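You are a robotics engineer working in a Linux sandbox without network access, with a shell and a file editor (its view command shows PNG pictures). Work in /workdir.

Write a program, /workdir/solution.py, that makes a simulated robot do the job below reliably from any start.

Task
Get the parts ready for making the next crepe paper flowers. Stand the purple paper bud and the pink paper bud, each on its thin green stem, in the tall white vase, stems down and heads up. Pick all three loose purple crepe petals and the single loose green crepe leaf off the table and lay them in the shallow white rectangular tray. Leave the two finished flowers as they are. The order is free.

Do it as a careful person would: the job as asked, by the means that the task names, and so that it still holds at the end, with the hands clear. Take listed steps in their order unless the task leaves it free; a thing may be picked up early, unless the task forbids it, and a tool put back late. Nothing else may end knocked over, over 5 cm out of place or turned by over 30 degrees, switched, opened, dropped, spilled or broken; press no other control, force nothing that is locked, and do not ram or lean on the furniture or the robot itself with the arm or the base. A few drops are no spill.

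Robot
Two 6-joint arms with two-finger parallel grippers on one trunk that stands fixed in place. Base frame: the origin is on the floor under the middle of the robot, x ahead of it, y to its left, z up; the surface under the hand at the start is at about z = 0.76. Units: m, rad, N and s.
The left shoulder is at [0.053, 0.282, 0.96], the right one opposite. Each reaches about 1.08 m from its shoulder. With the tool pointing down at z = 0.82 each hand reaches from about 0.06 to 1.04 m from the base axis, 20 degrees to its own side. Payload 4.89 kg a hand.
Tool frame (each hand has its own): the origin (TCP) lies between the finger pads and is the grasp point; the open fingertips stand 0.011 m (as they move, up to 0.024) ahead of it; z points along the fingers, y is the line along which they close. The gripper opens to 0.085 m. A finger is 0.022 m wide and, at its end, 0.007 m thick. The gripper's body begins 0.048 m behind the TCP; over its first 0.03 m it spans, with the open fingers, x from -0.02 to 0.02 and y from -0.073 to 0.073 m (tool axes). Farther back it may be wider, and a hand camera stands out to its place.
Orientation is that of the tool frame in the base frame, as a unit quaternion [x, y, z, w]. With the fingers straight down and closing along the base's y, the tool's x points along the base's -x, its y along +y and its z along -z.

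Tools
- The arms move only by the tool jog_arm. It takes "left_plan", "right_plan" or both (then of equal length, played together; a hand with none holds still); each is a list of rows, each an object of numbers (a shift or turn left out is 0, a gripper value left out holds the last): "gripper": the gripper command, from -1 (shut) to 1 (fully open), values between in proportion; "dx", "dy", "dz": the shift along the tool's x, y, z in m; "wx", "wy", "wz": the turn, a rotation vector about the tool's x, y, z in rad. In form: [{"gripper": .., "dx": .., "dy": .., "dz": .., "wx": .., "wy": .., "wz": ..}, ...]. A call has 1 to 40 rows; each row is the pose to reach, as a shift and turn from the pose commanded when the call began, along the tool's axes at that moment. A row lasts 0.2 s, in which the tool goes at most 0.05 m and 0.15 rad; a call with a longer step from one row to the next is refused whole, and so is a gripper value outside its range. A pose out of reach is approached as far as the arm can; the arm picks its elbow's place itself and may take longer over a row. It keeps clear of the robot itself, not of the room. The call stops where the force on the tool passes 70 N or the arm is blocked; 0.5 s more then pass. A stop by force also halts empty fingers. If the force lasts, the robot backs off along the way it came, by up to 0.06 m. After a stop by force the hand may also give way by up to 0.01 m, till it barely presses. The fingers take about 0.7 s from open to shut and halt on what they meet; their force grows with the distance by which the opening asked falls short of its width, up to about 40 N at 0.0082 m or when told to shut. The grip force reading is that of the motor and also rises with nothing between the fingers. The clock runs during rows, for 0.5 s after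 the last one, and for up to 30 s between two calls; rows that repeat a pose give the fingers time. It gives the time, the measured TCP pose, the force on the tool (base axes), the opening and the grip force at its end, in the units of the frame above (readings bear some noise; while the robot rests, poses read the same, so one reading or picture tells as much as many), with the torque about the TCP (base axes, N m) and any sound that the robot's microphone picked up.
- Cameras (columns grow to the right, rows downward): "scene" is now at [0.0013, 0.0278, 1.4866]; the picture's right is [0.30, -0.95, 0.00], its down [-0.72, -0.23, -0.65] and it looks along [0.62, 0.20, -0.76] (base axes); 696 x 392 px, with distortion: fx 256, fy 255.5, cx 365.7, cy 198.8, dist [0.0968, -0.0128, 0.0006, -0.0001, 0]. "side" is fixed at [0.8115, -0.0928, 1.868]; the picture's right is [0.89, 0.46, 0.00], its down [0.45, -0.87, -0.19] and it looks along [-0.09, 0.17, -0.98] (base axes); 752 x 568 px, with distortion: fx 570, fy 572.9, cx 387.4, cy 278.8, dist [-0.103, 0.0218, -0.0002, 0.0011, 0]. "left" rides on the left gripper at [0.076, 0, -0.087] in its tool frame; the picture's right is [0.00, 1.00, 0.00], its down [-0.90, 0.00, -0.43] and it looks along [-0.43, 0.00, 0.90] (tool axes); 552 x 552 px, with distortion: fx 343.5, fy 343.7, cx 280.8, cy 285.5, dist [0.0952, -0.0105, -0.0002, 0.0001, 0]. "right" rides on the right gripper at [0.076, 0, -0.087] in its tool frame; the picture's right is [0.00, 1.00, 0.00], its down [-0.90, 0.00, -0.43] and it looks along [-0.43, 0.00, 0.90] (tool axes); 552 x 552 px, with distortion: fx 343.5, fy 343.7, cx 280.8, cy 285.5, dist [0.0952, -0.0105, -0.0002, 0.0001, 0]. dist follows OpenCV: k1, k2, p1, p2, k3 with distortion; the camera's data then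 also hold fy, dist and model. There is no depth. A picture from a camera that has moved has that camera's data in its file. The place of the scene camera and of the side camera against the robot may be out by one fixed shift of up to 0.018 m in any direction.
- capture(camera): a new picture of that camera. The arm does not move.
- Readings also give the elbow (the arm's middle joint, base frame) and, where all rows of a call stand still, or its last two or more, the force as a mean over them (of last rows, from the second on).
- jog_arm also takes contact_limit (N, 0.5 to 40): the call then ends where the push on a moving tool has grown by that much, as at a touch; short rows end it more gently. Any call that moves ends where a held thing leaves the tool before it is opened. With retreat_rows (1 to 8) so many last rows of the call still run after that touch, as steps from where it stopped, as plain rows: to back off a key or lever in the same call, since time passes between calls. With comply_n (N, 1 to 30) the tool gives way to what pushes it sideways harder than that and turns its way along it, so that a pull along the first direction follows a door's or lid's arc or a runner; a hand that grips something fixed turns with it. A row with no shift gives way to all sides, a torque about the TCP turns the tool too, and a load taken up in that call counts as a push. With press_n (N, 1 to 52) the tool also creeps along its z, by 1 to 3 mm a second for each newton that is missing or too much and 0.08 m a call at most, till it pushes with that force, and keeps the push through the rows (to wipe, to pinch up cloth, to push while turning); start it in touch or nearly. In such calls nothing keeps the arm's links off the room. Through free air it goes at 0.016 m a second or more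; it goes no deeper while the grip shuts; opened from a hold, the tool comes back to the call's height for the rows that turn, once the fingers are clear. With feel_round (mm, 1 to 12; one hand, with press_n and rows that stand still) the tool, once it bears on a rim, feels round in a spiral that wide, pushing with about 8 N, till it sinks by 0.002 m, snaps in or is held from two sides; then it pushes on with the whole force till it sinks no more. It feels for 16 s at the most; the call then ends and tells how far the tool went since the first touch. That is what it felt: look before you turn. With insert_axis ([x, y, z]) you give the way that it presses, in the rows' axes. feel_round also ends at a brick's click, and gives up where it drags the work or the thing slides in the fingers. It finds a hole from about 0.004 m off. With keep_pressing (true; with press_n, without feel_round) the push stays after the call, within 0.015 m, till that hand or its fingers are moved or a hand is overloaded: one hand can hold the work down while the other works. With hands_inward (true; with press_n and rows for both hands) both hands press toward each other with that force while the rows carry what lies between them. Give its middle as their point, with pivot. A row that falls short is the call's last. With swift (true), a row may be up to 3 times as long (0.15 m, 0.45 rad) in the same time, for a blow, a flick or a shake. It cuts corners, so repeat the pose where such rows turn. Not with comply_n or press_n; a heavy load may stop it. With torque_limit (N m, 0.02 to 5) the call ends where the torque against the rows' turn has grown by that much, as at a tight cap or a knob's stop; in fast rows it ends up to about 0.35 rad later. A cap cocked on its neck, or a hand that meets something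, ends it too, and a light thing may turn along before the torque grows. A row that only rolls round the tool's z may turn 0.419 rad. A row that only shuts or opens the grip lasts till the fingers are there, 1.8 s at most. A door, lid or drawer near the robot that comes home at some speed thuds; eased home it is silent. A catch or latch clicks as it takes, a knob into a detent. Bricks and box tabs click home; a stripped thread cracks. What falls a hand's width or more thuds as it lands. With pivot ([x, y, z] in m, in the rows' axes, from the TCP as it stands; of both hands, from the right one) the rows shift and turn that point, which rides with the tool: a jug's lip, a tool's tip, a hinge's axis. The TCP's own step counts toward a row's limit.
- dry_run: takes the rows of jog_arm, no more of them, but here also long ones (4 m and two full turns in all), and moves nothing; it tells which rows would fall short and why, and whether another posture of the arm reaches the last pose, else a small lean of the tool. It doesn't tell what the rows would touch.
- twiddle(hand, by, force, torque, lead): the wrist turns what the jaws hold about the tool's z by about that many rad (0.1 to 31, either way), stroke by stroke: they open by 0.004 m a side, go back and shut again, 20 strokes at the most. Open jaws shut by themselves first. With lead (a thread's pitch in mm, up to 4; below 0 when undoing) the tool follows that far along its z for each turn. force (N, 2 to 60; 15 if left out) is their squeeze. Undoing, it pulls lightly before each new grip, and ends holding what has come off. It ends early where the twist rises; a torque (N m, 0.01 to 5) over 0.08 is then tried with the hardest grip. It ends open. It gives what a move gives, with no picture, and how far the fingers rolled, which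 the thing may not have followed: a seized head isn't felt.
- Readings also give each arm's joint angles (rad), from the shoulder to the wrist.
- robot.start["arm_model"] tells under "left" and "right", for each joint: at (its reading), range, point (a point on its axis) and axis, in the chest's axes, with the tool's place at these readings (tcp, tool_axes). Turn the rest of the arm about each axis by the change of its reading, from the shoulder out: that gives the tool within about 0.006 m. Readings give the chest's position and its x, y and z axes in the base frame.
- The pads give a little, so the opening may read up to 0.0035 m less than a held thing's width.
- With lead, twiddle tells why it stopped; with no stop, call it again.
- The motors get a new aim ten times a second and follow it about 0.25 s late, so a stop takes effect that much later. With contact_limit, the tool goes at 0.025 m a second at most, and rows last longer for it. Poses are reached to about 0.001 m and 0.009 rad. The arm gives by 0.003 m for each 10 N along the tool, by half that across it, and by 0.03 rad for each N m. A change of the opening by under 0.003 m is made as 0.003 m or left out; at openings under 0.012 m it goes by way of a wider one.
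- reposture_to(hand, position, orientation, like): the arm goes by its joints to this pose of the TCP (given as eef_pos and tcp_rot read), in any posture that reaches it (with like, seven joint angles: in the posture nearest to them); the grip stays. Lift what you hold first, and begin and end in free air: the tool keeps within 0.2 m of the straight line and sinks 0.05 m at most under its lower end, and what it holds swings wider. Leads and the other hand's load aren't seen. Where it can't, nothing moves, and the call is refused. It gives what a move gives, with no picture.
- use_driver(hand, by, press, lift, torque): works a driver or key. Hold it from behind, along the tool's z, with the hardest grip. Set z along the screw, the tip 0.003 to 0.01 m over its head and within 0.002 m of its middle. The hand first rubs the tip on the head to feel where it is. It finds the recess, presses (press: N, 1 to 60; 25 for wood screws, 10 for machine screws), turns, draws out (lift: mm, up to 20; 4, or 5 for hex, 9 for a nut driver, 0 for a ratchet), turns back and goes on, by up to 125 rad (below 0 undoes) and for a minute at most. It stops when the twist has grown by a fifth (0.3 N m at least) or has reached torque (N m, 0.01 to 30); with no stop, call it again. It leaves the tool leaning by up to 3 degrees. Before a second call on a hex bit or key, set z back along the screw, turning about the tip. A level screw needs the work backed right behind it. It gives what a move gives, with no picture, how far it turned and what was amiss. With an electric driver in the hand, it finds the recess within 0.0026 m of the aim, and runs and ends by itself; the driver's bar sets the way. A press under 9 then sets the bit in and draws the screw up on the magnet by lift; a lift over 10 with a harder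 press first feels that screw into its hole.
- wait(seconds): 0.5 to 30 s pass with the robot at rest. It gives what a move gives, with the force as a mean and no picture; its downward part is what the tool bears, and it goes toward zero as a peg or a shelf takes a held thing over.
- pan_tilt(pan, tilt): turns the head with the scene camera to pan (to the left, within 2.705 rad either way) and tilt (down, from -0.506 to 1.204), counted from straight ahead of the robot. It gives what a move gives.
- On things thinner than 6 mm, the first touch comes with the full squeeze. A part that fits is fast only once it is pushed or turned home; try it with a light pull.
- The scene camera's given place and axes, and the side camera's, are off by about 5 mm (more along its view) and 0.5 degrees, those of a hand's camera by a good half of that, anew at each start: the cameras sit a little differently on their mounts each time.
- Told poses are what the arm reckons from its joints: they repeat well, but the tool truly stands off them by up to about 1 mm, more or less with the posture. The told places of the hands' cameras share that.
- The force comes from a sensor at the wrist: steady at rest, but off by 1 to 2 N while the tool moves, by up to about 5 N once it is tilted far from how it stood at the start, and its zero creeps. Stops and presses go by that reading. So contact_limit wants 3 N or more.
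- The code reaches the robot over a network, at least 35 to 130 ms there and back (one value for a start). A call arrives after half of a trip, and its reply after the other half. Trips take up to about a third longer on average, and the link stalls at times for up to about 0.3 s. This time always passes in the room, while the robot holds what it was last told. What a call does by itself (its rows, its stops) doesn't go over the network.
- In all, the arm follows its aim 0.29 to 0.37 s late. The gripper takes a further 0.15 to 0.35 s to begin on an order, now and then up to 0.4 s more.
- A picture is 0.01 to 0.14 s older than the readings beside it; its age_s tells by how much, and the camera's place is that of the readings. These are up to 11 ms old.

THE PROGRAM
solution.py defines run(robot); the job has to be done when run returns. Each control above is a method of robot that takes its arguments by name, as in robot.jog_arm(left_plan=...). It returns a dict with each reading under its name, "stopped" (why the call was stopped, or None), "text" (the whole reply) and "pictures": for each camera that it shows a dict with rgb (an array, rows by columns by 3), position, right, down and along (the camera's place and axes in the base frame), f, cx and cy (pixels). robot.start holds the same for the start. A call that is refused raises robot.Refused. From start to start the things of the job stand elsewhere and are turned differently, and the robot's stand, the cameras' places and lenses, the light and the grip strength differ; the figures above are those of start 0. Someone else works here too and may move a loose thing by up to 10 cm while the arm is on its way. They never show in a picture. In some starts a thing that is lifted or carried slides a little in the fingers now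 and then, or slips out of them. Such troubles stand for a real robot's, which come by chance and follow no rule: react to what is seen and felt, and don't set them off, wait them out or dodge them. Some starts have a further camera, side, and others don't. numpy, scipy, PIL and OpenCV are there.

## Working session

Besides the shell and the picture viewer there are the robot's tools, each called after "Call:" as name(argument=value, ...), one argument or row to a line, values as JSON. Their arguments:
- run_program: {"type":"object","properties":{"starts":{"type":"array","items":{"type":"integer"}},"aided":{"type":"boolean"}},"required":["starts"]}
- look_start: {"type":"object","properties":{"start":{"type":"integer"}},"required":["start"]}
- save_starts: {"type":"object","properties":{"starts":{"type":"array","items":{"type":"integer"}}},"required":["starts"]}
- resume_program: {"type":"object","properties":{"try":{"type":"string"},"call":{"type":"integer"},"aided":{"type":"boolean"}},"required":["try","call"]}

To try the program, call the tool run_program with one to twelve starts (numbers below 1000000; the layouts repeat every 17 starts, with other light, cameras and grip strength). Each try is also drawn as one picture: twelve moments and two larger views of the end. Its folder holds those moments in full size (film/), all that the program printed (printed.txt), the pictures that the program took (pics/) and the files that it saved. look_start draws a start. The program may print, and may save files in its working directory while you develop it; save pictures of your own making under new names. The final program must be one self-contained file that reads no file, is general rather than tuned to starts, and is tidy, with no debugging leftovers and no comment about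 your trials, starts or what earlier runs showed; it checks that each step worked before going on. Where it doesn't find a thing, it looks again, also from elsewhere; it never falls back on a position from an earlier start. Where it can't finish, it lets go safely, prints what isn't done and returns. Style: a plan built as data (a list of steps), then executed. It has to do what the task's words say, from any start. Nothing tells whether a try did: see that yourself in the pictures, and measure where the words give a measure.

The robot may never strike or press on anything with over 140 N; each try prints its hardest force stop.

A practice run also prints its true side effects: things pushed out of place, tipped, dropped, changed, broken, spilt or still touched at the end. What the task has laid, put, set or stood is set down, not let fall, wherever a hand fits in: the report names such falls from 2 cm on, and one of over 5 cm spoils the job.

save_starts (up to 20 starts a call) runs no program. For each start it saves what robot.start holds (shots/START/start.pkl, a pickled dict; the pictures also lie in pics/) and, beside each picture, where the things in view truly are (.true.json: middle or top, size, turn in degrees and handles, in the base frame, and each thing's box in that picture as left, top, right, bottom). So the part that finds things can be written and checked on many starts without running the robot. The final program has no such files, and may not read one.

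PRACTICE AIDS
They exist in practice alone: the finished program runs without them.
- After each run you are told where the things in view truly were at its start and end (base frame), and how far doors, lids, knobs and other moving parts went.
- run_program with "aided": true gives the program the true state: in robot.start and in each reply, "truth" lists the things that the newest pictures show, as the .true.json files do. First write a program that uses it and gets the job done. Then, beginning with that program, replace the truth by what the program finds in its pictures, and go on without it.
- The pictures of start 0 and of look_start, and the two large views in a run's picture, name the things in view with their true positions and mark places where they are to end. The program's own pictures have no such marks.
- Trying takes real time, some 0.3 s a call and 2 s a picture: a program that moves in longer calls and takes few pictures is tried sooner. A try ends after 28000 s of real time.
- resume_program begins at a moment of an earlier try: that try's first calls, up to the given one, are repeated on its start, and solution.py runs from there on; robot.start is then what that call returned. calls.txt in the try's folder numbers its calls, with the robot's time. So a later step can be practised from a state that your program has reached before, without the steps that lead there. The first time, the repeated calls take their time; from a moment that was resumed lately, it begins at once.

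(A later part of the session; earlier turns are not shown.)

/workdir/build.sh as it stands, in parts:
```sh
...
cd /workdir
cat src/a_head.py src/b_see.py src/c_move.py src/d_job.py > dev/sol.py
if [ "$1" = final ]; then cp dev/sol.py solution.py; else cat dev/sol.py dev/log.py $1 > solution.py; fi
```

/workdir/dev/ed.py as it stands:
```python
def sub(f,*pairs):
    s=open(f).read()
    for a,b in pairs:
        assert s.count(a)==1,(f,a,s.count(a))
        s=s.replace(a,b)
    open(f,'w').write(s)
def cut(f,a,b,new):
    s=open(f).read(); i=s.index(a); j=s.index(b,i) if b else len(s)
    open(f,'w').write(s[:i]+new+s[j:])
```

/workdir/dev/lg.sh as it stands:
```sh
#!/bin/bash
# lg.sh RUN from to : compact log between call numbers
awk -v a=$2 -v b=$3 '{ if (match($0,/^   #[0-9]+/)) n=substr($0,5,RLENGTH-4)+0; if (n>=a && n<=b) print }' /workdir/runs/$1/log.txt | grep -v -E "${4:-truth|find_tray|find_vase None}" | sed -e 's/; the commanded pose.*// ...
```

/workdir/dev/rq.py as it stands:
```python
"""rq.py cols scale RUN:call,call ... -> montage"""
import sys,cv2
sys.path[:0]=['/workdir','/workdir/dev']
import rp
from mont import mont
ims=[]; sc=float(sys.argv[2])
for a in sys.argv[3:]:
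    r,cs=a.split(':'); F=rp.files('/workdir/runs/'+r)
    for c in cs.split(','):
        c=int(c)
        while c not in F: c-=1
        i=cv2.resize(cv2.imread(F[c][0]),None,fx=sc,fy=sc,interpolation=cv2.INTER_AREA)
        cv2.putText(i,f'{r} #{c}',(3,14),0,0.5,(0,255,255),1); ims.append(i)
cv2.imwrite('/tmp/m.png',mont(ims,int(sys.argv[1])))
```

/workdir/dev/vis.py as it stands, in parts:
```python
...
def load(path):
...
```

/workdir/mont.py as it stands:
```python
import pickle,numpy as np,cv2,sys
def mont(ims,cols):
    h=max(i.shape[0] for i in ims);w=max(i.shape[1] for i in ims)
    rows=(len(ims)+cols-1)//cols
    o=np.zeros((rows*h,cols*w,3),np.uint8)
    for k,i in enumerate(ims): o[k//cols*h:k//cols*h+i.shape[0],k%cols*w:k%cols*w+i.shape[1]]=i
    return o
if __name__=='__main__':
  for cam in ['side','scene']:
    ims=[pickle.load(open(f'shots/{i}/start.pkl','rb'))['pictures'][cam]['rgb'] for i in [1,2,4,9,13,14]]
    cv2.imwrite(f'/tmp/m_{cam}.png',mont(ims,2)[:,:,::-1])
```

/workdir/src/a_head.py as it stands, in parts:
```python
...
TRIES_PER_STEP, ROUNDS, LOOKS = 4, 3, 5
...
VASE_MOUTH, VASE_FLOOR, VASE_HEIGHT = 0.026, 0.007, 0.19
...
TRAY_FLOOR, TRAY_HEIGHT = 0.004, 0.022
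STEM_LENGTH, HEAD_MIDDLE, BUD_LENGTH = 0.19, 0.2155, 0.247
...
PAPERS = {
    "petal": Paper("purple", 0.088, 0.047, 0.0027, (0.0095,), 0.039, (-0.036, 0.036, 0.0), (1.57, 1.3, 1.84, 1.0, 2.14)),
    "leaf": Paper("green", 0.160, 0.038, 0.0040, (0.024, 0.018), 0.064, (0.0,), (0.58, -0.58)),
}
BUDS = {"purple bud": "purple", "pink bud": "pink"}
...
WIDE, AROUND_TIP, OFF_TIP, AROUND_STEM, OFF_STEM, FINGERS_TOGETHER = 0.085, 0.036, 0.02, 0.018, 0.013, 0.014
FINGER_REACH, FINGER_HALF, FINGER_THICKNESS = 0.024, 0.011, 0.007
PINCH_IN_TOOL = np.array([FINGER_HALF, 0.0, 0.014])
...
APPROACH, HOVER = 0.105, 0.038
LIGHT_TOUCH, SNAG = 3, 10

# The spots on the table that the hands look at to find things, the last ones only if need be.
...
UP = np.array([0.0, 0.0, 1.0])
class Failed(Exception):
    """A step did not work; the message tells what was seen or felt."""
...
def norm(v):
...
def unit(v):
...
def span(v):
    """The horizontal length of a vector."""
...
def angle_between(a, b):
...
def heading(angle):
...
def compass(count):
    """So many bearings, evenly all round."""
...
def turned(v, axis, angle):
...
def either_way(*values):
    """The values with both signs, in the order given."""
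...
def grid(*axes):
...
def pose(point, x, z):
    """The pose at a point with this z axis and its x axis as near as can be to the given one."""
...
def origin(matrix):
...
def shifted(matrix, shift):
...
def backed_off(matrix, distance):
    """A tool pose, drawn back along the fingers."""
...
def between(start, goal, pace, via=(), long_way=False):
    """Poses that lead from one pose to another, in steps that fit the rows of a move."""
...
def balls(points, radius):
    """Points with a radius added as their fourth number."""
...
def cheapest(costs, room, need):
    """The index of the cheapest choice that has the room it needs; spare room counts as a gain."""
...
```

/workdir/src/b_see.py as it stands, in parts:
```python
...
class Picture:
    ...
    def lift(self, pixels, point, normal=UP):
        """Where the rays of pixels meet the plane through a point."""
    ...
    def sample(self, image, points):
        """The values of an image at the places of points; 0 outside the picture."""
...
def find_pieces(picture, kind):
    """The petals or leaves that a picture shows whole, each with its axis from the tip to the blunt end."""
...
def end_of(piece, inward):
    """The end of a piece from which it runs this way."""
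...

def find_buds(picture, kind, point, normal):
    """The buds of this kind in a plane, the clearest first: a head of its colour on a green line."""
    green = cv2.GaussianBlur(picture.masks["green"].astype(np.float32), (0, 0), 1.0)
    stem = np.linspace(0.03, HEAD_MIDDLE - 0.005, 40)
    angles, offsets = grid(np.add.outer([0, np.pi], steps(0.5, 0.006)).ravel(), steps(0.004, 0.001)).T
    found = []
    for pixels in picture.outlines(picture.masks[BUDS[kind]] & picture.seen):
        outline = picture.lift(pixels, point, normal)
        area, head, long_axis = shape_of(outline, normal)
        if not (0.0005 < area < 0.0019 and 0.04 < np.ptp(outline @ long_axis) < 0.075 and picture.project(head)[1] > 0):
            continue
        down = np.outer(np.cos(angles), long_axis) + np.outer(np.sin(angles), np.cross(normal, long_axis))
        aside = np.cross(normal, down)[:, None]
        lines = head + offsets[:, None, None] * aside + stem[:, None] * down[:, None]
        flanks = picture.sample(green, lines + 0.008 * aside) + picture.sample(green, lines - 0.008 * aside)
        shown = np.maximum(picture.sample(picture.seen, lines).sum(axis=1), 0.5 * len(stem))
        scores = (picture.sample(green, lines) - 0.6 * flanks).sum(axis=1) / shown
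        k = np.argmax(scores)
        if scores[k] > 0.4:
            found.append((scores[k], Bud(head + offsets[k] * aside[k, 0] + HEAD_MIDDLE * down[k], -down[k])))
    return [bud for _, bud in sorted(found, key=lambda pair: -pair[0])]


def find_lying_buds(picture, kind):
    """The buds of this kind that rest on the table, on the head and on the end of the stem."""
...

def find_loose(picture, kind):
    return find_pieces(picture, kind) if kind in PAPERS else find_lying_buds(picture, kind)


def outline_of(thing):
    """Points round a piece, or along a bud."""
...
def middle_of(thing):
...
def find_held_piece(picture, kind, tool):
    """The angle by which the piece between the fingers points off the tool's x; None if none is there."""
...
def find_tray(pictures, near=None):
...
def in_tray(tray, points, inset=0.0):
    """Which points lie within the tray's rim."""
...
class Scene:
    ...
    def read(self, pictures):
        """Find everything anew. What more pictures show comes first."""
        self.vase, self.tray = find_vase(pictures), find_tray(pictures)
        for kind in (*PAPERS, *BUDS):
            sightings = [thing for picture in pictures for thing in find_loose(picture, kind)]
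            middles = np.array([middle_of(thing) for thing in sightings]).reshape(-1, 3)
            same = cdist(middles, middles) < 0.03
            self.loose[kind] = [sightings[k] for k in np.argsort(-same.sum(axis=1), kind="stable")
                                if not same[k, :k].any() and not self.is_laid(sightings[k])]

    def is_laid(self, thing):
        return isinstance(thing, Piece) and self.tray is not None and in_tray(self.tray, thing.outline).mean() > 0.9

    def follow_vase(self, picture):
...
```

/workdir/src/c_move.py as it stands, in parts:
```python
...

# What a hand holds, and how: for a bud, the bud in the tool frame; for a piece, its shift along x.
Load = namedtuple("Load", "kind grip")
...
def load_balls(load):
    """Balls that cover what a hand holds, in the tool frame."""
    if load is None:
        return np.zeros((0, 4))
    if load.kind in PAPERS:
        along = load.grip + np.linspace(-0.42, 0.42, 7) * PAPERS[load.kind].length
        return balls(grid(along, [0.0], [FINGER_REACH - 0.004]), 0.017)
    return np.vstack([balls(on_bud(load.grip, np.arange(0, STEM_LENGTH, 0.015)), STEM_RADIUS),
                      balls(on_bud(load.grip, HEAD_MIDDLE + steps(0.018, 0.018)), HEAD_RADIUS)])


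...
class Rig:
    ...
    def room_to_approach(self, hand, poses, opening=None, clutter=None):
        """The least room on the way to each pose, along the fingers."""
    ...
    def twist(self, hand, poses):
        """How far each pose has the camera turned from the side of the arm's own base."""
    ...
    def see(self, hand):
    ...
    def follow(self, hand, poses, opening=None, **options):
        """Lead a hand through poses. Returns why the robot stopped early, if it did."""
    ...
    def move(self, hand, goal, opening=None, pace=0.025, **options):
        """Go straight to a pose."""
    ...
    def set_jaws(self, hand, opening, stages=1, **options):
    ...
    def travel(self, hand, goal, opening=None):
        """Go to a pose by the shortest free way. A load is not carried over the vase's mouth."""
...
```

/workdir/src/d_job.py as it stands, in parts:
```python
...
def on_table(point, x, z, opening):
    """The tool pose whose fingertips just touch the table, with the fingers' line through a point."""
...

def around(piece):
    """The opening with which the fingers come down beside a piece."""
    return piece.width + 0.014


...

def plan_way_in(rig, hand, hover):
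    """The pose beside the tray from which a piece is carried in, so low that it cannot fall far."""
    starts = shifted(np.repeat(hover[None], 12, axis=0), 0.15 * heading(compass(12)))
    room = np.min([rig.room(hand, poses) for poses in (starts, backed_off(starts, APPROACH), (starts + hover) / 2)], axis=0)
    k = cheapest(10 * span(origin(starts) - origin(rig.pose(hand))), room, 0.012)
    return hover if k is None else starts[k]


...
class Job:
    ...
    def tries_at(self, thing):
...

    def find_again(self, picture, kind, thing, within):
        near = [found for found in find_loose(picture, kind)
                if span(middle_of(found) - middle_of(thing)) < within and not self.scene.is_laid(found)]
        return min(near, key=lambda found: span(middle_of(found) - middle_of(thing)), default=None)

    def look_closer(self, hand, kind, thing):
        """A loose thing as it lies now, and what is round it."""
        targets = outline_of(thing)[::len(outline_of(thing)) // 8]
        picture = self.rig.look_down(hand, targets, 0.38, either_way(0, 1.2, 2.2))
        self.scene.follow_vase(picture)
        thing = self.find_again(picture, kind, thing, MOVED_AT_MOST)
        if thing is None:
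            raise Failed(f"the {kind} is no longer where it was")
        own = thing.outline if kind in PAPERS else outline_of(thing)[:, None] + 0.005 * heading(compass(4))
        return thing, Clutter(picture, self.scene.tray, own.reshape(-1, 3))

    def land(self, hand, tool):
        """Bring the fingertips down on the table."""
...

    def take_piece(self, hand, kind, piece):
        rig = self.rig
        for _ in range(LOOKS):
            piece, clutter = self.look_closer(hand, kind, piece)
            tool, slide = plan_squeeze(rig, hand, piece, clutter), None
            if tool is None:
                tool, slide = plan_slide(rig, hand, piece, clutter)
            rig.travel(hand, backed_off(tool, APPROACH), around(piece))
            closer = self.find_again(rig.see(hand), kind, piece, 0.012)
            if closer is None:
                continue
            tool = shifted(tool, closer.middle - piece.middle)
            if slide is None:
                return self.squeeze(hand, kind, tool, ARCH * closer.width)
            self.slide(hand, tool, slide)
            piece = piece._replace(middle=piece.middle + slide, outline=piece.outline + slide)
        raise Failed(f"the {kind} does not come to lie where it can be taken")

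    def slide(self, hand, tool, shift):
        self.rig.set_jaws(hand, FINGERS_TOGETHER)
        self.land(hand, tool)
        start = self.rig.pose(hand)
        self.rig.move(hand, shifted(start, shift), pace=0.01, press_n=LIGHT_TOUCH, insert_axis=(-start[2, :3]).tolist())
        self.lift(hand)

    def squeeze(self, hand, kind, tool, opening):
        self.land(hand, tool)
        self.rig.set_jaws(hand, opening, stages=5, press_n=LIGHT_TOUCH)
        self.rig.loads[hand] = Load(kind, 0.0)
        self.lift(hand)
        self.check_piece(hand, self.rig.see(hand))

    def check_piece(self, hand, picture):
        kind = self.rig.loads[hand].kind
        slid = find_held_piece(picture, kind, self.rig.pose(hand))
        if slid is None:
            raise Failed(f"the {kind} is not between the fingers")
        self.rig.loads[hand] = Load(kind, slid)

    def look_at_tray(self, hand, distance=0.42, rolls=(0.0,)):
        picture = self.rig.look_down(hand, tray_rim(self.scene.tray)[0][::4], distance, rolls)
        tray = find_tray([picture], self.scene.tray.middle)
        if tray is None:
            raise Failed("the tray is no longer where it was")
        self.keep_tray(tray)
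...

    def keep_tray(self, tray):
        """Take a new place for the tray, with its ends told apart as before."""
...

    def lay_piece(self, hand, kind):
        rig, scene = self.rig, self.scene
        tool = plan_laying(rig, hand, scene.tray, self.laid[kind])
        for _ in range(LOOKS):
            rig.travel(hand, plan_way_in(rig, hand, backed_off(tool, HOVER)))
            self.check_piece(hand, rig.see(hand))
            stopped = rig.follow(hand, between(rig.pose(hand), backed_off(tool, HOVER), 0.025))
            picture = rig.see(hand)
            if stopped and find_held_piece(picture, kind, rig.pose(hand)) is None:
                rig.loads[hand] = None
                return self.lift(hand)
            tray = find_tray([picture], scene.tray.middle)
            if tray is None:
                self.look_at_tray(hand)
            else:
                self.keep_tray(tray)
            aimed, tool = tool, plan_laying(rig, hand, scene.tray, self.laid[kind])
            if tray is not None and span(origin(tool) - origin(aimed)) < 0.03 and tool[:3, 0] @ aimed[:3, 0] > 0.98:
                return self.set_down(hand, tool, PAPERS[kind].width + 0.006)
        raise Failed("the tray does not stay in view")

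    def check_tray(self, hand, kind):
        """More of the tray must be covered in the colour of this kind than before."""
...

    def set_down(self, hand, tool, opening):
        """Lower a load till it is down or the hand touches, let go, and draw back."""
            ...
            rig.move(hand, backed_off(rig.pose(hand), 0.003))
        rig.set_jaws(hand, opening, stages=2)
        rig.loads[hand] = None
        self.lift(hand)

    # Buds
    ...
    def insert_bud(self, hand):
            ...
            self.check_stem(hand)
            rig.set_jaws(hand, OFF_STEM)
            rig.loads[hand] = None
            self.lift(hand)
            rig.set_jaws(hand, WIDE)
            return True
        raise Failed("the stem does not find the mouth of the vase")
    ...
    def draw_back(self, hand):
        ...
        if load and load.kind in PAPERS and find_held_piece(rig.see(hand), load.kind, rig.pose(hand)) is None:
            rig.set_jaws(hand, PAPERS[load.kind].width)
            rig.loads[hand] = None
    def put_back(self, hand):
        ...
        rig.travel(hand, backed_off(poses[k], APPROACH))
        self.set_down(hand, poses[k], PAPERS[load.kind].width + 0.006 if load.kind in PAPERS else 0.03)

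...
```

```bash
cd /workdir && python - <<'E'
import sys; sys.path.insert(0,'dev')
from ed import sub,cut
sub('src/a_head.py',("LIGHT_TOUCH, SNAG = 3, 10\n","LIGHT_TOUCH, PRESS, SNAG = 3, 4, 10\n"))
sub('src/b_see.py',
('''def find_loose(picture, kind):
    return find_pieces(picture, kind) if kind in PAPERS else find_lying_buds(picture, kind)


''',''),
('''def find_buds(picture''','''def lies_still(picture, kind, piece):
    """Whether a picture shows a piece in the place where it was."""
    inner = piece.middle + 0.7 * (piece.outline - piece.middle)
    covered = picture.sample(picture.masks[PAPERS[kind].colour] & picture.seen, inner).mean()
    return covered > 0.7 * max(picture.sample(picture.seen, inner).mean(), 0.4)


def find_buds(picture'''),
("for thing in find_loose(picture, kind)]","for thing in self.loose_in(picture, kind)]"),
('''            self.loose[kind] = [sightings[k] for k in np.argsort(-same.sum(axis=1), kind="stable")
                                if not same[k, :k].any() and not self.is_laid(sightings[k])]

    def is_laid(self, thing):
        return isinstance(thing, Piece) and self.tray is not None and in_tray(self.tray, thing.outline).mean() > 0.9
''','''            order = np.argsort(-same.sum(axis=1), kind="stable")
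            self.loose[kind] = [sightings[k] for k in order if not same[k, :k].any()]

    def loose_in(self, picture, kind):
        """The things of a kind that a picture shows on the table, not in the tray or the vase."""
        if kind in BUDS:
            return find_lying_buds(picture, kind)
        pieces = find_pieces(picture, kind)
        if self.tray is not None:
            pieces = [piece for piece in pieces if in_tray(self.tray, piece.outline).mean() < 0.8]
        if self.vase is not None:
            to_heads = self.vase + (VASE_FLOOR + HEAD_MIDDLE) * UP - picture.eye
            pieces = [piece for piece in pieces if norm(np.cross(to_heads, unit(piece.middle - picture.eye))) > 0.045]
        return pieces
'''))
sub('src/c_move.py',
("for a piece, its shift along x.","for a piece, its angle against the tool's x."),
('''        along = load.grip + np.linspace(-0.42, 0.42, 7) * PAPERS[load.kind].length
        return balls(grid(along, [0.0], [FINGER_REACH - 0.004]), 0.017)
''','''        along = np.arange(0.015, PAPERS[load.kind].length - 0.02, 0.012)
        return balls(PINCH_IN_TOOL + np.outer(along, heading(load.grip)), 0.017)
'''))
cut('src/d_job.py','def around(piece)','def plan_way_in','''def plan_pinch(rig, hand, kind, piece, clutter, deeper=0.0, need=0.004):
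    """The pose in which upright fingers stand astride an end of a piece; None if there is no room."""
    poses, costs = [], []
    for (bite, way), turn in product(zip(PAPERS[kind].bites, (1, -1)), either_way(0, 0.12, 0.25)):
        inward = way * piece.axis
        x = turned(inward, UP, turn)
        pinch = end_of(piece, inward) + (bite + deeper) * inward
        poses.append(on_table(pinch - FINGER_HALF * x, x, -UP, AROUND_TIP))
        costs.append(5 * abs(turn) - way)
    k = cheapest(np.array(costs), rig.room_to_approach(hand, np.array(poses), AROUND_TIP, clutter), need)
    return None if k is None else poses[k]


def moved_by(piece, shift):
    return piece._replace(middle=piece.middle + shift, outline=piece.outline + shift)


def plan_slide(rig, hand, kind, piece, clutter):
    """Where the fingertips bear on a piece, and the shift that takes it to where it can be pinched."""
    def room_at(poses):
        return rig.room_to_approach(hand, poses, FINGERS_TOGETHER, clutter)

    def edge_room(shift):
        return clutter.room(balls(piece.outline + shift, 0.004))

    offsets = [0.22 * size * way for size, way in ((piece.width, np.cross(UP, piece.axis)), (piece.length, piece.axis))]
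    poses, costs = [], []
    for offset, turn, lean in product([0 * UP, *offsets, *np.negative(offsets)], compass(12), either_way(0, 0.2, 0.4)):
        x = turned(piece.axis, UP, turn)
        spot = piece.middle + offset + np.sign(lean) * FINGER_HALF * x
        poses.append(on_table(spot, x, np.tan(lean) * x - UP, FINGERS_TOGETHER))
        costs.append(15 * norm(offset) + 1.5 * abs(lean))
    poses = np.array(poses)
    costs, at_start = np.array(costs) + 0.1 * rig.twist(hand, poses), room_at(poses)
    for far in (0.04, 0.06, 0.08, 0.11):
        options = []
        for shift in far * heading(compass(16)):
            if max(np.mean(edge_room(part * shift) < 0) for part in (0.33, 0.66, 1)) > np.mean(edge_room(0) < 0):
                continue
            if plan_pinch(rig, hand, kind, moved_by(piece, shift), clutter, need=0.014) is None:
                continue
            halfway = rig.room(hand, shifted(poses, shift / 2), FINGERS_TOGETHER, clutter, alone=True)
            room = np.min([at_start, halfway, room_at(shifted(poses, shift))], axis=0)
            k = cheapest(costs, room, 0.002)
            if k is not None:
                gain = 60 * min(room[k], 0.014) + 10 * min(edge_room(shift).min(), 0.05)
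                options.append((costs[k] - gain, poses[k], shift))
        if options:
            return min(options, key=lambda option: option[0])[1:]
    raise Failed("there is no room to take the piece or to slide it clear")


def plan_laying(rig, hand, tray, count):
    """The pose in which the held piece rests in the tray, beside so many others of its kind."""
    kind, swing = rig.loads[hand]
    paper = PAPERS[kind]
    spot = tray.middle + paper.shifts[count % len(paper.shifts)] * heading(tray.yaw)
    leans = np.vstack([np.zeros(3), 0.22 * heading(compass(4))])
    poses, costs = [], []
    for (rank, turn), flip, lean in product(enumerate(paper.turns), (0, np.pi), leans):
        axis, x = heading(tray.yaw + turn + flip), heading(tray.yaw + turn + flip + swing)
        pinch = spot - (paper.middle - FINGER_HALF) * axis
        poses.append(shifted(on_table(pinch - FINGER_HALF * x, x, lean - UP, 0.0), (TRAY_FLOOR + 0.004) * UP))
        costs.append(abs(np.cos(turn) - np.cos(paper.turns[0])) + 0.05 * rank + 6 * norm(lean))
    poses = np.array(poses)
    turning = angle_between(poses[:, :3, 0], rig.pose(hand)[:3, 0])
    room = rig.room_to_approach(hand, poses, OFF_TIP)
    k = cheapest(np.array(costs) + 0.1 * rig.twist(hand, poses) + 0.2 * turning, room, 0.005)
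    if k is None:
        raise Failed("there is no room for the hand at the tray")
    return poses[k]


''')
cut('src/d_job.py','    def find_again(','    def look_closer','''    def find_again(self, picture, kind, thing, within):
        def distance(found):
            return span(middle_of(found) - middle_of(thing))

        nearest = min(self.scene.loose_in(picture, kind), key=distance, default=None)
        return nearest if nearest is not None and distance(nearest) < within else None

''')
cut('src/d_job.py','    def take_piece(','    def look_at_tray','''    def take_piece(self, hand, kind, piece):
        """Pinch a piece and lift it. The bite is deeper after a miss, and where the piece lies arched."""
        rig, misses = self.rig, self.tries_at(piece) - 1
        for _ in range(LOOKS):
            piece, clutter = self.look_closer(hand, kind, piece)
            deeper = 0.003 * min(misses, 4) + 0.4 * max(0.92 * PAPERS[kind].width - piece.width, 0.0)
            tool, shift = plan_pinch(rig, hand, kind, piece, clutter, deeper), None
            if tool is None:
                tool, shift = plan_slide(rig, hand, kind, piece, clutter)
            rig.travel(hand, backed_off(tool, APPROACH), AROUND_TIP if shift is None else FINGERS_TOGETHER)
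            if not lies_still(rig.see(hand), kind, piece):
                continue
            self.land(hand, tool)
            if shift is None:
                return self.pinch(hand, kind)
            self.slide(hand, shift)
            piece = moved_by(piece, shift)
        raise Failed(f"the {kind} does not come to lie where it can be taken")

    def slide(self, hand, shift):
        start = self.rig.pose(hand)
        self.rig.move(hand, shifted(start, shift), pace=0.01, press_n=PRESS, insert_axis=(-start[2, :3]).tolist())
        self.lift(hand)

    def pinch(self, hand, kind):
        rig = self.rig
        rig.set_jaws(hand, 0.0, stages=2, press_n=PRESS)
        rig.move(hand, backed_off(rig.pose(hand), 0.018), pace=0.0045, contact_limit=SNAG)
        rig.loads[hand] = Load(kind, 0.0)
        self.lift(hand)
        self.check_piece(hand)

    def check_piece(self, hand):
        kind = self.rig.loads[hand].kind
        swing = find_held_piece(self.rig.see(hand), kind, self.rig.pose(hand))
        if swing is None:
            raise Failed(f"the {kind} is not between the fingers")
        self.rig.loads[hand] = Load(kind, swing)

''')
cut('src/d_job.py','    def lay_piece(','    def check_tray','''    def lay_piece(self, hand, kind):
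        rig, scene = self.rig, self.scene
        tool = plan_laying(rig, hand, scene.tray, self.laid[kind])
        for _ in range(LOOKS):
            rig.travel(hand, plan_way_in(rig, hand, backed_off(tool, HOVER)))
            self.check_piece(hand)
            stopped = rig.follow(hand, between(rig.pose(hand), backed_off(tool, HOVER), 0.025))
            picture = rig.see(hand)
            if stopped or find_held_piece(picture, kind, rig.pose(hand)) is None:
                return self.let_go(hand, OFF_TIP)
            tray = find_tray([picture], scene.tray.middle)
            if tray is None:
                self.look_at_tray(hand)
            else:
                self.keep_tray(tray)
            aimed, tool = tool, plan_laying(rig, hand, scene.tray, self.laid[kind])
            if tray is not None and span(origin(tool) - origin(aimed)) < 0.03 and tool[:3, 0] @ aimed[:3, 0] > 0.96:
                return self.set_down(hand, tool, OFF_TIP)
        raise Failed("the tray does not stay in view")

''')
sub('src/d_job.py',
('''        rig.set_jaws(hand, opening, stages=2)
        rig.loads[hand] = None
        self.lift(hand)
''','''        self.let_go(hand, opening)

    def let_go(self, hand, opening):
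        self.rig.set_jaws(hand, opening)
        self.rig.loads[hand] = None
        self.lift(hand)
'''),
('''            rig.set_jaws(hand, OFF_STEM)
            rig.loads[hand] = None
            self.lift(hand)
            rig.set_jaws(hand, WIDE)
''','''            self.let_go(hand, OFF_STEM)
            rig.set_jaws(hand, WIDE)
'''),
("rig.set_jaws(hand, PAPERS[load.kind].width)","rig.set_jaws(hand, OFF_TIP)"),
("PAPERS[load.kind].width + 0.006 if load.kind in PAPERS else 0.03","OFF_TIP"))
E
./build.sh; python -c "import sys; sys.path.insert(0,'dev'); import sol"; dev/lg.sh 013_start1 160 215 'find_tray|find_vase|truth (crepe|glue|mag|pink|wire|petal|crum|tall)' | cut -c1-190
```

```text
   #160 left 1 rows  t 273.2 [0.6576, -0.2448, 0.9599] gap 0.0128 F [-2.3, -1.2, -2.1] 
>> lift [., left]
   #161 left 6 rows  t 275.2 [0.6293, -0.1788, 1.0368] gap 0.0128 F [-2.2, -1.5, -2.7] 
   #162 left 1 rows  t 276.9 [0.6292, -0.179, 1.0369] gap 0.0853 F [-2.1, -1.4, -2.3] 
  = insert_bud True (1.1s)
>> check_vase [., purple bud]
   #163 capture left
        truth paper bud [0.665, -0.263, 0.89] {'yaw': -39.0, 'tilt': 86, 'foot_top_z': [0.766, 1.014]}
        truth paper bud [0.925, -0.019, 0.767] {'yaw': -91.0, 'tilt': 2, 'foot_top_z': [0.752, 0.782]}
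   #164 capture right
        truth paper bud [0.665, -0.263, 0.89] {'yaw': -39.0, 'tilt': 86, 'foot_top_z': [0.766, 1.014]}
        truth paper bud [0.925, -0.019, 0.767] {'yaw': -91.0, 'tilt': 2, 'foot_top_z': [0.752, 0.782]}
  = find_head [ 0.0187 -0.0222  0.2206] (0.0s)
  = attempt True (1.9s)
>> attempt [., [stand_in_vase, pink bud]]
>> stand_in_vase [., pink bud]
>> next_loose [., pink bud]
  = next_loose Bud([0.9333 0.0964 0.7621],[-0.0232 -0.9989  0.0413]) (0.0s)
>> take_bud [., right, pink bud, Bud([0.9333 0.0964 0.7621],[-0.0232 -0.9989  0.0413])]
   #165 left 3 rows  t 278.6 [0.6287, -0.0593, 1.0364] gap 0.0853 F [-2.3, -1.0, -2.2] 
   #166 left 14 rows  t 282.2 [0.4216, 0.4998, 1.2225] gap 0.0853 F [-0.7, -0.6, -0.5] 
>> look_closer [., right, pink bud, Bud([0.9333 0.0964 0.7621],[-0.0232 -0.9989  0.0413])]
   #167 right 19 rows  t 286.9 [0.8469, 0.0051, 1.0425] gap 0.0848 F [1.1, 0.0, 0.7] 
   #168 capture right
        truth paper bud [0.665, -0.263, 0.89] {'yaw': -39.0, 'tilt': 86, 'foot_top_z': [0.766, 1.014]}
        truth paper bud [0.925, -0.019, 0.767] {'yaw': -91.0, 'tilt': 2, 'foot_top_z': [0.752, 0.782]}
        truth ball tool [0.975, -0.022, 0.765] {'yaw': -86.0, 'tilt': 0, 'foot_top_z': [0.76, 0.77]}
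        truth florist wire [0.76, 0.253, 0.761] {}
        truth florist wire [0.76, 0.274, 0.761] {}
        truth top right bits cabinet drawer [1.243, 0.039, 0.958] {}
        truth button [1.225, 0.035, 0.89] {'yaw': -15.0, 'tilt': 0, 'foot_top_z': [0.888, 0.892]}
        truth florist wire [0.76, 0.295, 0.761] {}
        truth second right bits cabinet drawer [1.243, 0.039, 0.9] {}
  = look_closer [Bud([0.9274 0.1054 0.7623],[-0.0147 -0.9991  0.0404]), .] (0.2s)
  = plan_stem_grasp Pose([0.9202 0.0255 0.7873],x[0.01 1.   0.  ],z[ 0.27 -0.   -0.96]) (0.0s)
   #169 right 22 rows  t 292.3 [0.8775, 0.0189, 0.9406] gap 0.0848 F [0.5, -0.1, 0.6] 
   #170 right 11 rows  t 295.3 [0.8918, 0.0254, 0.8879] gap 0.0848 F [0.5, 0.3, 0.5] 
   #171 capture right
        truth paper bud [0.665, -0.263, 0.89] {'yaw': -39.0, 'tilt': 86, 'foot_top_z': [0.766, 1.014]}
        truth paper bud [0.925, -0.019, 0.767] {'yaw': -91.0, 'tilt': 2, 'foot_top_z': [0.752, 0.782]}
        truth ball tool [0.975, -0.022, 0.765] {'yaw': -86.0, 'tilt': 0, 'foot_top_z': [0.76, 0.77]}
        truth florist wire [0.76, 0.253, 0.761] {}
        truth florist wire [0.76, 0.274, 0.761] {}
        truth florist wire [0.76, 0.295, 0.761] {}
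        truth button [1.225, 0.035, 0.89] {'yaw': -15.0, 'tilt': 0, 'foot_top_z': [0.888, 0.892]}
        truth scrap dish [1.085, -0.24, 0.78] {'yaw': -90.0, 'tilt': 0, 'foot_top_z': [0.76, 0.801]}
   #172 right 1 rows  t 297.2 [0.8916, 0.0256, 0.8879] gap 0.0184 F [0.3, 0.2, 0.6] 
>> land [., right, Pose([0.9208 0.0264 0.7873],x[0.01 1.   0.  ],z[ 0.27 -0.   -0.96])]
   #173 right 4 rows  t 298.7 [0.9168, 0.0266, 0.803] gap 0.0184 F [0.4, 0.6, 1.2] 
   #174 right 6 rows {'contact_limit': 3} t 300.6 [0.9207, 0.0264, 0.7863] gap 0.0184 F [1.2, 0.6, 1.5] stopped in row 6 (right hand): touch
   #175 right 1 rows  t 302.1 [0.9215, 0.0262, 0.7895] gap 0.0 F [2.0, 0.0, 5.0] 
!! FAILED Failed('the right hand has no stem between its fingers')
>> get_clear [.]
>> draw_back [., left]
>> draw_back [., right]
   #176 right 1 rows  t 304.1 [0.9213, 0.0262, 0.79] gap 0.0128 F [0.8, 0.6, 1.5] 
>> lift [., right]
   #177 right 6 rows  t 306.1 [0.8927, 0.0268, 0.8869] gap 0.0128 F [0.9, 0.2, 0.4] 
>> put_back [., left]
>> put_back [., right]
   #178 right 18 rows  t 310.5 [0.4207, -0.4981, 1.2229] gap 0.0128 F [-0.1, 0.0, -0.2] 
>> stand_in_vase [., pink bud]
>> next_loose [., pink bud]
>> survey [., pink bud]
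   #179 left 8 rows  t 313.0 [0.5536, 0.1729, 1.2117] gap 0.0853 F [-0.6, 0.0, 0.5] 
   #180 capture left
        truth paper bud [0.665, -0.263, 0.89] {'yaw': -39.0, 'tilt': 86, 'foot_top_z': [0.766, 1.014]}
        truth paper bud [0.921, -0.019, 0.767] {'yaw': -93.0, 'tilt': 60, 'foot_top_z': [0.747, 0.787]}
   #181 right 6 rows  t 315.2 [0.5574, -0.2831, 1.2107] gap 0.0853 F [-0.2, 0.1, 0.1] 
   #182 capture right
        truth paper bud [0.665, -0.263, 0.89] {'yaw': -39.0, 'tilt': 86, 'foot_top_z': [0.766, 1.014]}
        truth paper bud [0.921, -0.019, 0.767] {'yaw': -93.0, 'tilt': 60, 'foot_top_z': [0.747, 0.787]}
   #183 left 5 rows  t 317.2 [0.7464, 0.1341, 1.2037] gap 0.0853 F [0.0, 0.1, -0.9] 
   #184 capture left
        truth paper bud [0.665, -0.263, 0.89] {'yaw': -39.0, 'tilt': 86, 'foot_top_z': [0.766, 1.014]}
        truth paper bud [0.921, -0.019, 0.767] {'yaw': -93.0, 'tilt': 60, 'foot_top_z': [0.747, 0.787]}
   #185 right 6 rows  t 319.4 [0.8, -0.293, 1.2121] gap 0.0853 F [0.3, 0.3, 0.1] 
   #186 capture right
        truth paper bud [0.665, -0.263, 0.89] {'yaw': -39.0, 'tilt': 86, 'foot_top_z': [0.766, 1.014]}
        truth paper bud [0.921, -0.019, 0.767] {'yaw': -93.0, 'tilt': 60, 'foot_top_z': [0.747, 0.787]}
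  = next_loose Bud([0.9328 0.0963 0.7621],[-0.0638 -0.9971  0.0412]) (2.2s)
>> take_bud [., right, pink bud, Bud([0.9328 0.0963 0.7621],[-0.0638 -0.9971  0.0412])]
   #187 left 11 rows  t 324.2 [0.4195, 0.4991, 1.2185] gap 0.0853 F [-0.2, -0.2, -0.4] 
>> look_closer [., right, pink bud, Bud([0.9328 0.0963 0.7621],[-0.0638 -0.9971  0.0412])]
   #188 right 19 rows  t 328.9 [0.8411, 0.0059, 1.0417] gap 0.0853 F [0.9, -0.2, 1.2] 
   #189 capture right
        truth paper bud [0.665, -0.263, 0.89] {'yaw': -39.0, 'tilt': 86, 'foot_top_z': [0.766, 1.014]}
        truth paper bud [0.921, -0.019, 0.767] {'yaw': -93.0, 'tilt': 60, 'foot_top_z': [0.747, 0.787]}
        truth ball tool [0.975, -0.022, 0.765] {'yaw': -86.0, 'tilt': 0, 'foot_top_z': [0.76, 0.77]}
        truth florist wire [0.76, 0.253, 0.761] {}
        truth florist wire [0.76, 0.274, 0.761] {}
        truth florist wire [0.76, 0.295, 0.761] {}
        truth top right bits cabinet drawer [1.243, 0.039, 0.958] {}
        truth button [1.225, 0.035, 0.89] {'yaw': -15.0, 'tilt': 0, 'foot_top_z': [0.888, 0.892]}
        truth second right bits cabinet drawer [1.243, 0.039, 0.9] {}
  = look_closer [Bud([0.9287 0.1052 0.7623],[-0.0597 -0.9974  0.0404]), .] (0.2s)
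  = plan_stem_grasp Pose([0.9179 0.0258 0.7873],x[0.06 1.   0.  ],z[ 0.27 -0.02 -0.96]) (0.0s)
   #190 right 22 rows  t 334.4 [0.8739, 0.0203, 0.9396] gap 0.0853 F [0.9, 0.4, 0.9] 
   #191 right 11 rows  t 337.3 [0.8897, 0.0274, 0.8884] gap 0.0853 F [0.7, -0.2, 1.3] 
   #192 capture right
        truth paper bud [0.665, -0.263, 0.89] {'yaw': -39.0, 'tilt': 86, 'foot_top_z': [0.766, 1.014]}
        truth paper bud [0.921, -0.019, 0.767] {'yaw': -93.0, 'tilt': 60, 'foot_top_z': [0.747, 0.787]}
        truth ball tool [0.975, -0.022, 0.765] {'yaw': -86.0, 'tilt': 0, 'foot_top_z': [0.76, 0.77]}
        truth florist wire [0.76, 0.253, 0.761] {}
        truth florist wire [0.76, 0.274, 0.761] {}
        truth florist wire [0.76, 0.295, 0.761] {}
        truth button [1.225, 0.035, 0.89] {'yaw': -15.0, 'tilt': 0, 'foot_top_z': [0.888, 0.892]}
        truth button [1.225, 0.126, 0.89] {'yaw': -40.0, 'tilt': 0, 'foot_top_z': [0.888, 0.892]}
   #193 right 1 rows  t 339.2 [0.8898, 0.0272, 0.8885] gap 0.0188 F [0.8, -0.2, 1.3] 
>> land [., right, Pose([0.9185 0.0269 0.7873],x[0.06 1.   0.  ],z[ 0.27 -0.02 -0.96])]
   #194 right 4 rows  t 340.9 [0.9141, 0.0272, 0.8025] gap 0.0188 F [0.5, 0.4, 0.7] 
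   #195 right 6 rows {'contact_limit': 3} t 342.8 [0.9191, 0.0266, 0.7863] gap 0.0188 F [1.1, 1.0, 2.2] stopped in row 6 (right hand): touch
   #196 right 1 rows  t 344.3 [0.9184, 0.0272, 0.7894] gap 0.0 F [-1.3, 0.2, 6.0] 
!! FAILED Failed('the right hand has no stem between its fingers')
>> get_clear [.]
>> draw_back [., left]
>> draw_back [., right]
   #197 right 1 rows  t 346.1 [0.9182, 0.0272, 0.7894] gap 0.0128 F [1.2, 0.1, 0.7] 
>> lift [., right]
   #198 right 6 rows  t 348.0 [0.8912, 0.0281, 0.8878] gap 0.0128 F [1.1, -0.2, 0.3] 
>> put_back [., left]
>> put_back [., right]
   #199 right 18 rows  t 352.6 [0.4164, -0.498, 1.2165] gap 0.0128 F [0.6, 0.7, -0.1] 
>> stand_in_vase [., pink bud]
>> next_loose [., pink bud]
>> survey [., pink bud]
   #200 left 8 rows  t 355.1 [0.554, 0.1732, 1.2108] gap 0.0853 F [-0.2, 0.1, 0.6] 
   #201 capture left
        truth paper bud [0.665, -0.263, 0.89] {'yaw': -39.0, 'tilt': 86, 'foot_top_z': [0.766, 1.014]}
        truth paper bud [0.933, -0.019, 0.767] {'yaw': -91.0, 'tilt': 2, 'foot_top_z': [0.752, 0.782]}
   #202 right 6 rows  t 357.2 [0.558, -0.2832, 1.2118] gap 0.0848 F [-0.4, -0.1, 0.2] 
   #203 capture right
        truth paper bud [0.665, -0.263, 0.89] {'yaw': -39.0, 'tilt': 86, 'foot_top_z': [0.766, 1.014]}
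        truth paper bud [0.933, -0.019, 0.767] {'yaw': -91.0, 'tilt': 2, 'foot_top_z': [0.752, 0.782]}
   #204 left 5 rows  t 359.1 [0.7454, 0.135, 1.2038] gap 0.0853 F [-0.4, -0.1, -0.6] 
   #205 capture left
        truth paper bud [0.665, -0.263, 0.89] {'yaw': -39.0, 'tilt': 86, 'foot_top_z': [0.766, 1.014]}
        truth paper bud [0.933, -0.019, 0.767] {'yaw': -91.0, 'tilt': 2, 'foot_top_z': [0.752, 0.782]}
   #206 right 6 rows  t 361.3 [0.801, -0.2929, 1.2136] gap 0.0853 F [0.2, 0.4, 0.1] 
   #207 capture right
        truth paper bud [0.665, -0.263, 0.89] {'yaw': -39.0, 'tilt': 86, 'foot_top_z': [0.766, 1.014]}
        truth paper bud [0.933, -0.019, 0.767] {'yaw': -91.0, 'tilt': 2, 'foot_top_z': [0.752, 0.782]}
  = next_loose Bud([0.9403 0.0969 0.7621],[-0.0181 -0.999   0.0413]) (2.2s)
>> take_bud [., right, pink bud, Bud([0.9403 0.0969 0.7621],[-0.0181 -0.999   0.0413])]
   #208 left 11 rows  t 366.1 [0.4204, 0.4992, 1.2193] gap 0.0853 F [-0.1, -0.6, -0.2] 
>> look_closer [., right, pink bud, Bud([0.9403 0.0969 0.7621],[-0.0181 -0.999   0.0413])]
   #209 right 19 rows  t 370.8 [0.8548, 0.0054, 1.0404] gap 0.0848 F [1.2, -0.4, 0.8] 
   #210 capture right
        truth paper bud [0.665, -0.263, 0.89] {'yaw': -39.0, 'tilt': 86, 'foot_top_z': [0.766, 1.014]}
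        truth paper bud [0.933, -0.019, 0.767] {'yaw': -91.0, 'tilt': 2, 'foot_top_z': [0.752, 0.782]}
        truth ball tool [0.975, -0.022, 0.765] {'yaw': -86.0, 'tilt': 0, 'foot_top_z': [0.76, 0.77]}
        truth florist wire [0.76, 0.253, 0.761] {}
        truth top right bits cabinet drawer [1.243, 0.039, 0.958] {}
        truth florist wire [0.76, 0.274, 0.761] {}
        truth button [1.225, 0.035, 0.89] {'yaw': -15.0, 'tilt': 0, 'foot_top_z': [0.888, 0.892]}
        truth florist wire [0.76, 0.295, 0.761] {}
        truth second right bits cabinet drawer [1.243, 0.039, 0.9] {}
        truth top third bits cabinet drawer [1.243, 0.126, 0.958] {}
  = look_closer [Bud([0.9344 0.1044 0.7623],[-0.0065 -0.9992  0.0404]), .] (0.2s)
  = plan_stem_grasp Pose([0.9252 0.0445 0.788 ],x[0.01 1.   0.  ],z[ 0.35 -0.   -0.94]) (0.0s)
   #211 right 22 rows  t 376.2 [0.8493, 0.0602, 0.9376] gap 0.0853 F [1.0, -0.1, 0.9] 
   #212 right 11 rows  t 379.2 [0.8454, 0.0877, 0.8865] gap 0.0848 F [0.9, 0.0, 0.9] 
   #213 right 2 rows  t 380.3 [0.888, 0.0441, 0.8864] gap 0.0853 F [1.3, 0.8, 0.8] 
   #214 capture right
        truth paper bud [0.665, -0.263, 0.89] {'yaw': -39.0, 'tilt': 86, 'foot_top_z': [0.766, 1.014]}
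        truth paper bud [0.933, -0.019, 0.767] {'yaw': -91.0, 'tilt': 2, 'foot_top_z': [0.752, 0.782]}
        truth ball tool [0.975, -0.022, 0.765] {'yaw': -86.0, 'tilt': 0, 'foot_top_z': [0.76, 0.77]}
        truth florist wire [0.76, 0.253, 0.761] {}
        truth florist wire [0.76, 0.274, 0.761] {}
        truth florist wire [0.76, 0.295, 0.761] {}
        truth gift note [0.83, 0.35, 0.761] {'lies_open': 1.0}
        truth button [1.225, 0.035, 0.89] {'yaw': -15.0, 'tilt': 0, 'foot_top_z': [0.888, 0.892]}
        truth button [1.225, 0.126, 0.89] {'yaw': -40.0, 'tilt': 0, 'foot_top_z': [0.888, 0.892]}
   #215 right 1 rows  t 382.4 [0.8885, 0.0443, 0.8862] gap 0.018 F [0.8, 0.8, 0.7] 
>> land [., right, Pose([0.926  0.0462 0.788 ],x[0.01 1.   0.  ],z[ 0.35 -0.   -0.94])]
```

```bash
cd /workdir && for f in runs/0{09,10,11,13}*/log.txt; do awk -v f=$(basename $(dirname $f)) '/= plan_stem_grasp/{p=$0; w=0} />> land/{if(p!="")w=1} /^   #[0-9]+ (left|right) 1 rows/{if(w){print f, p, $1,$2, $(NF-5),$(NF-4), $(NF-3),$(NF-2),$(NF-1),$NF; w=0;p=""}}' $f; done | sed 's/= plan_stem_grasp//' | cut -c1-170; python dev/rq.py 2 0.9 013_start1:168,171
```

```text
009_start0    Pose([0.9279 0.1265 0.7852],x[-0.03  1.    0.  ],z[ 0.09  0.   -1.  ]) (0.0s) #319 left gap 0.0048 F [-0.7, -0.3, 0.8]
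009_start0    Pose([0.9678 0.1326 0.7864],x[0.02 1.   0.  ],z[ 0.18 -0.   -0.98]) (0.0s) #363 left gap 0.0048 F [-0.6, 0.0, 0.5]
009_start0    Pose([ 0.618  -0.0053  0.7839],x[-0.02  1.    0.  ],z[ 0.  0. -1.]) (0.0s) #421 left gap 0.0052 F [0.1, -0.4, 0.9]
009_start0    Pose([ 0.6114 -0.0063  0.7839],x[0.03 1.   0.  ],z[ 0.  0. -1.]) (0.0s) #482 left gap 0.0052 F [-0.4, 0.1, 0.6]
009_start0    Pose([ 0.6183 -0.0072  0.7839],x[-0.02  1.    0.  ],z[ 0.  0. -1.]) (0.0s) #542 left gap 0.0052 F [-0.7, -0.5, 0.8]
009_start0    Pose([ 0.6097 -0.0048  0.7839],x[0.02 1.   0.  ],z[ 0.  0. -1.]) (0.0s) #843 left gap 0.0052 F [-0.8, -0.1, 1.2]
009_start0    Pose([0.6111 0.0007 0.7839],x[0.02 1.   0.  ],z[ 0.  0. -1.]) (0.0s) #902 left gap 0.0048 F [-0.7, -0.3, 1.4]
009_start0    Pose([ 0.6106 -0.001   0.7839],x[0.03 1.   0.  ],z[ 0.  0. -1.]) (0.0s) #961 left gap 0.0052 F [-0.9, 0.1, 1.8]
009_start0    Pose([ 0.6101 -0.0006  0.7839],x[0.02 1.   0.  ],z[ 0.  0. -1.]) (0.0s) #1018 left gap 0.0052 F [-0.9, 0.1, 1.5]
009_start0    Pose([ 0.6178 -0.0015  0.7839],x[-0.02  1.    0.  ],z[ 0.  0. -1.]) (0.0s) #1311 left gap 0.0052 F [-0.8, -0.6, 1.2]
009_start0    Pose([ 0.6188 -0.0005  0.7839],x[-0.02  1.    0.  ],z[ 0.  0. -1.]) (0.0s) #1373 left gap 0.0052 F [-0.7, -0.2, 1.4]
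009_start0    Pose([ 0.6184 -0.006   0.7839],x[-0.02  1.    0.  ],z[ 0.  0. -1.]) (0.0s) #1434 left gap 0.0052 F [-1.1, 0.0, 1.0]
009_start0    Pose([ 0.6104 -0.0016  0.7839],x[0.03 1.   0.  ],z[ 0.  0. -1.]) (0.0s) #1497 left gap 0.0052 F [-0.7, 0.1, 0.6]
011_start0    Pose([0.9307 0.1311 0.7852],x[-0.03  1.    0.  ],z[ 0.09  0.   -1.  ]) (0.0s) #122 left gap 0.0048 F [-0.4, 0.4, 0.4]
011_start0    Pose([0.9708 0.1361 0.7864],x[ 0.02  1.   -0.  ],z[ 0.18 -0.   -0.98]) (0.0s) #160 left gap 0.0048 F [-0.7, 0.2, 0.5]
011_start14    Pose([0.8839 0.082  0.7839],x[-0.02  1.    0.  ],z[ 0.  0. -1.]) (0.0s) #166 left gap 0.0053 F [0.5, -0.7, 0.4]
011_start14    Pose([0.9246 0.1248 0.7852],x[0.03 1.   0.  ],z[ 0.09 -0.   -1.  ]) (0.0s) #207 left gap 0.0053 F [0.3, -0.9, 0.6]
013_start1    Pose([ 0.8826 -0.0176  0.7852],x[-0.04  1.    0.  ],z[ 0.09  0.   -1.  ]) (0.0s) #138 right gap 0.0052 F [0.3, 0.4, 0.9]
013_start1    Pose([0.9202 0.0255 0.7873],x[0.01 1.   0.  ],z[ 0.27 -0.   -0.96]) (0.0s) #175 right gap 0.0 F [2.0, 0.0, 5.0]
013_start1    Pose([0.9179 0.0258 0.7873],x[0.06 1.   0.  ],z[ 0.27 -0.02 -0.96]) (0.0s) #196 right gap 0.0 F [-1.3, 0.2, 6.0]
013_start1    Pose([0.9252 0.0445 0.788 ],x[0.01 1.   0.  ],z[ 0.35 -0.   -0.94]) (0.0s) #218 right gap 0.0 F [0.2, 0.1, 3.6]
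013_start1    Pose([0.928  0.0248 0.788 ],x[ 0.02  1.   -0.  ],z[ 0.35 -0.01 -0.94]) (0.0s) #241 right gap 0.0 F [0.7, 0.3, 4.3]
013_start1    Pose([0.9333 0.0251 0.788 ],x[0.03 1.   0.  ],z[ 0.35 -0.01 -0.94]) (0.0s) #264 right gap 0.0 F [0.2, 0.2, 4.3]
013_start10    Pose([0.8354 0.1318 0.7839],x[-0.04  1.    0.  ],z[ 0.  0. -1.]) (0.0s) #169 left gap 0.0052 F [0.8, -0.4, 0.9]
013_start10    Pose([0.877  0.1369 0.7839],x[0.01 1.   0.  ],z[ 0.  0. -1.]) (0.0s) #205 left gap 0.0052 F [-0.1, -0.1, -0.1]
013_start13    Pose([0.7835 0.0307 0.7839],x[-0.03  1.    0.  ],z[ 0.  0. -1.]) (0.0s) #162 left gap 0.0051 F [0.0, 0.1, 0.2]
013_start13    Pose([ 0.6806 -0.1751  0.7839],x[0.72 0.69 0.  ],z[ 0.  0. -1.]) (0.0s) #207 right gap 0.0051 F [0.5, -0.5, 1.6]
013_start13    Pose([ 0.5534 -0.1435  0.7839],x[-0.69 -0.72  0.  ],z[ 0.  0. -1.]) (0.0s) #250 right gap 0.0051 F [1.0, -0.6, 1.8]
013_start13    Pose([ 0.5533 -0.1427  0.7839],x[-0.7  -0.72  0.  ],z[ 0.  0. -1.]) (0.0s) #293 right gap 0.0051 F [0.9, -0.4, 1.7]
013_start13    Pose([0.8249 0.0354 0.7839],x[0.02 1.   0.  ],z[ 0.  0. -1.]) (0.0s) #335 left gap 0.0051 F [0.2, 0.1, 0.6]
013_start2    Pose([0.8843 0.031  0.7852],x[-0.05  1.    0.  ],z[ 0.09  0.   -1.  ]) (0.0s) #138 left gap 0.0053 F [-0.4, 0.6, 0.2]
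013_start2    Pose([0.9245 0.0364 0.7864],x[ 0.01  1.   -0.  ],z[ 0.18 -0.   -0.98]) (0.0s) #175 left gap 0.0049 F [0.1, -0.1, 0.7]
013_start3    Pose([0.8829 0.0824 0.7839],x[-0.04  1.    0.  ],z[ 0.  0. -1.]) (0.0s) #192 left gap 0.0052 F [0.3, 0.0, 1.4]
013_start3    Pose([ 0.6456 -0.2171  0.7839],x[0.69 0.73 0.  ],z[ 0.  0. -1.]) (0.0s) #244 left gap 0.0052 F [0.6, 0.0, 1.5]
013_start3    Pose([ 0.645  -0.2166  0.7839],x[0.69 0.72 0.  ],z[ 0.  0. -1.]) (0.0s) #296 left gap 0.0052 F [0.6, -0.1, 1.5]
013_start3    Pose([ 0.6473 -0.2182  0.7839],x[0.7  0.72 0.  ],z[ 0.  0. -1.]) (0.0s) #347 right gap 0.0052 F [-0.1, -0.3, 0.4]
013_start3    Pose([0.9225 0.0875 0.7852],x[0.01 1.   0.  ],z[ 0.09 -0.   -1.  ]) (0.0s) #388 left gap 0.0052 F [0.2, -0.1, 1.8]
013_start9    Pose([ 0.784  -0.0216  0.7839],x[-0.03  1.    0.  ],z[ 0.  0. -1.]) (0.0s) #156 left gap 0.0051 F [-0.4, -0.1, 0.5]
013_start9    Pose([ 0.8255 -0.0159  0.7839],x[0.02 1.   0.  ],z[ 0.  0. -1.]) (0.0s) #195 left gap 0.0051 F [-0.6, 0.1, 0.5]
```

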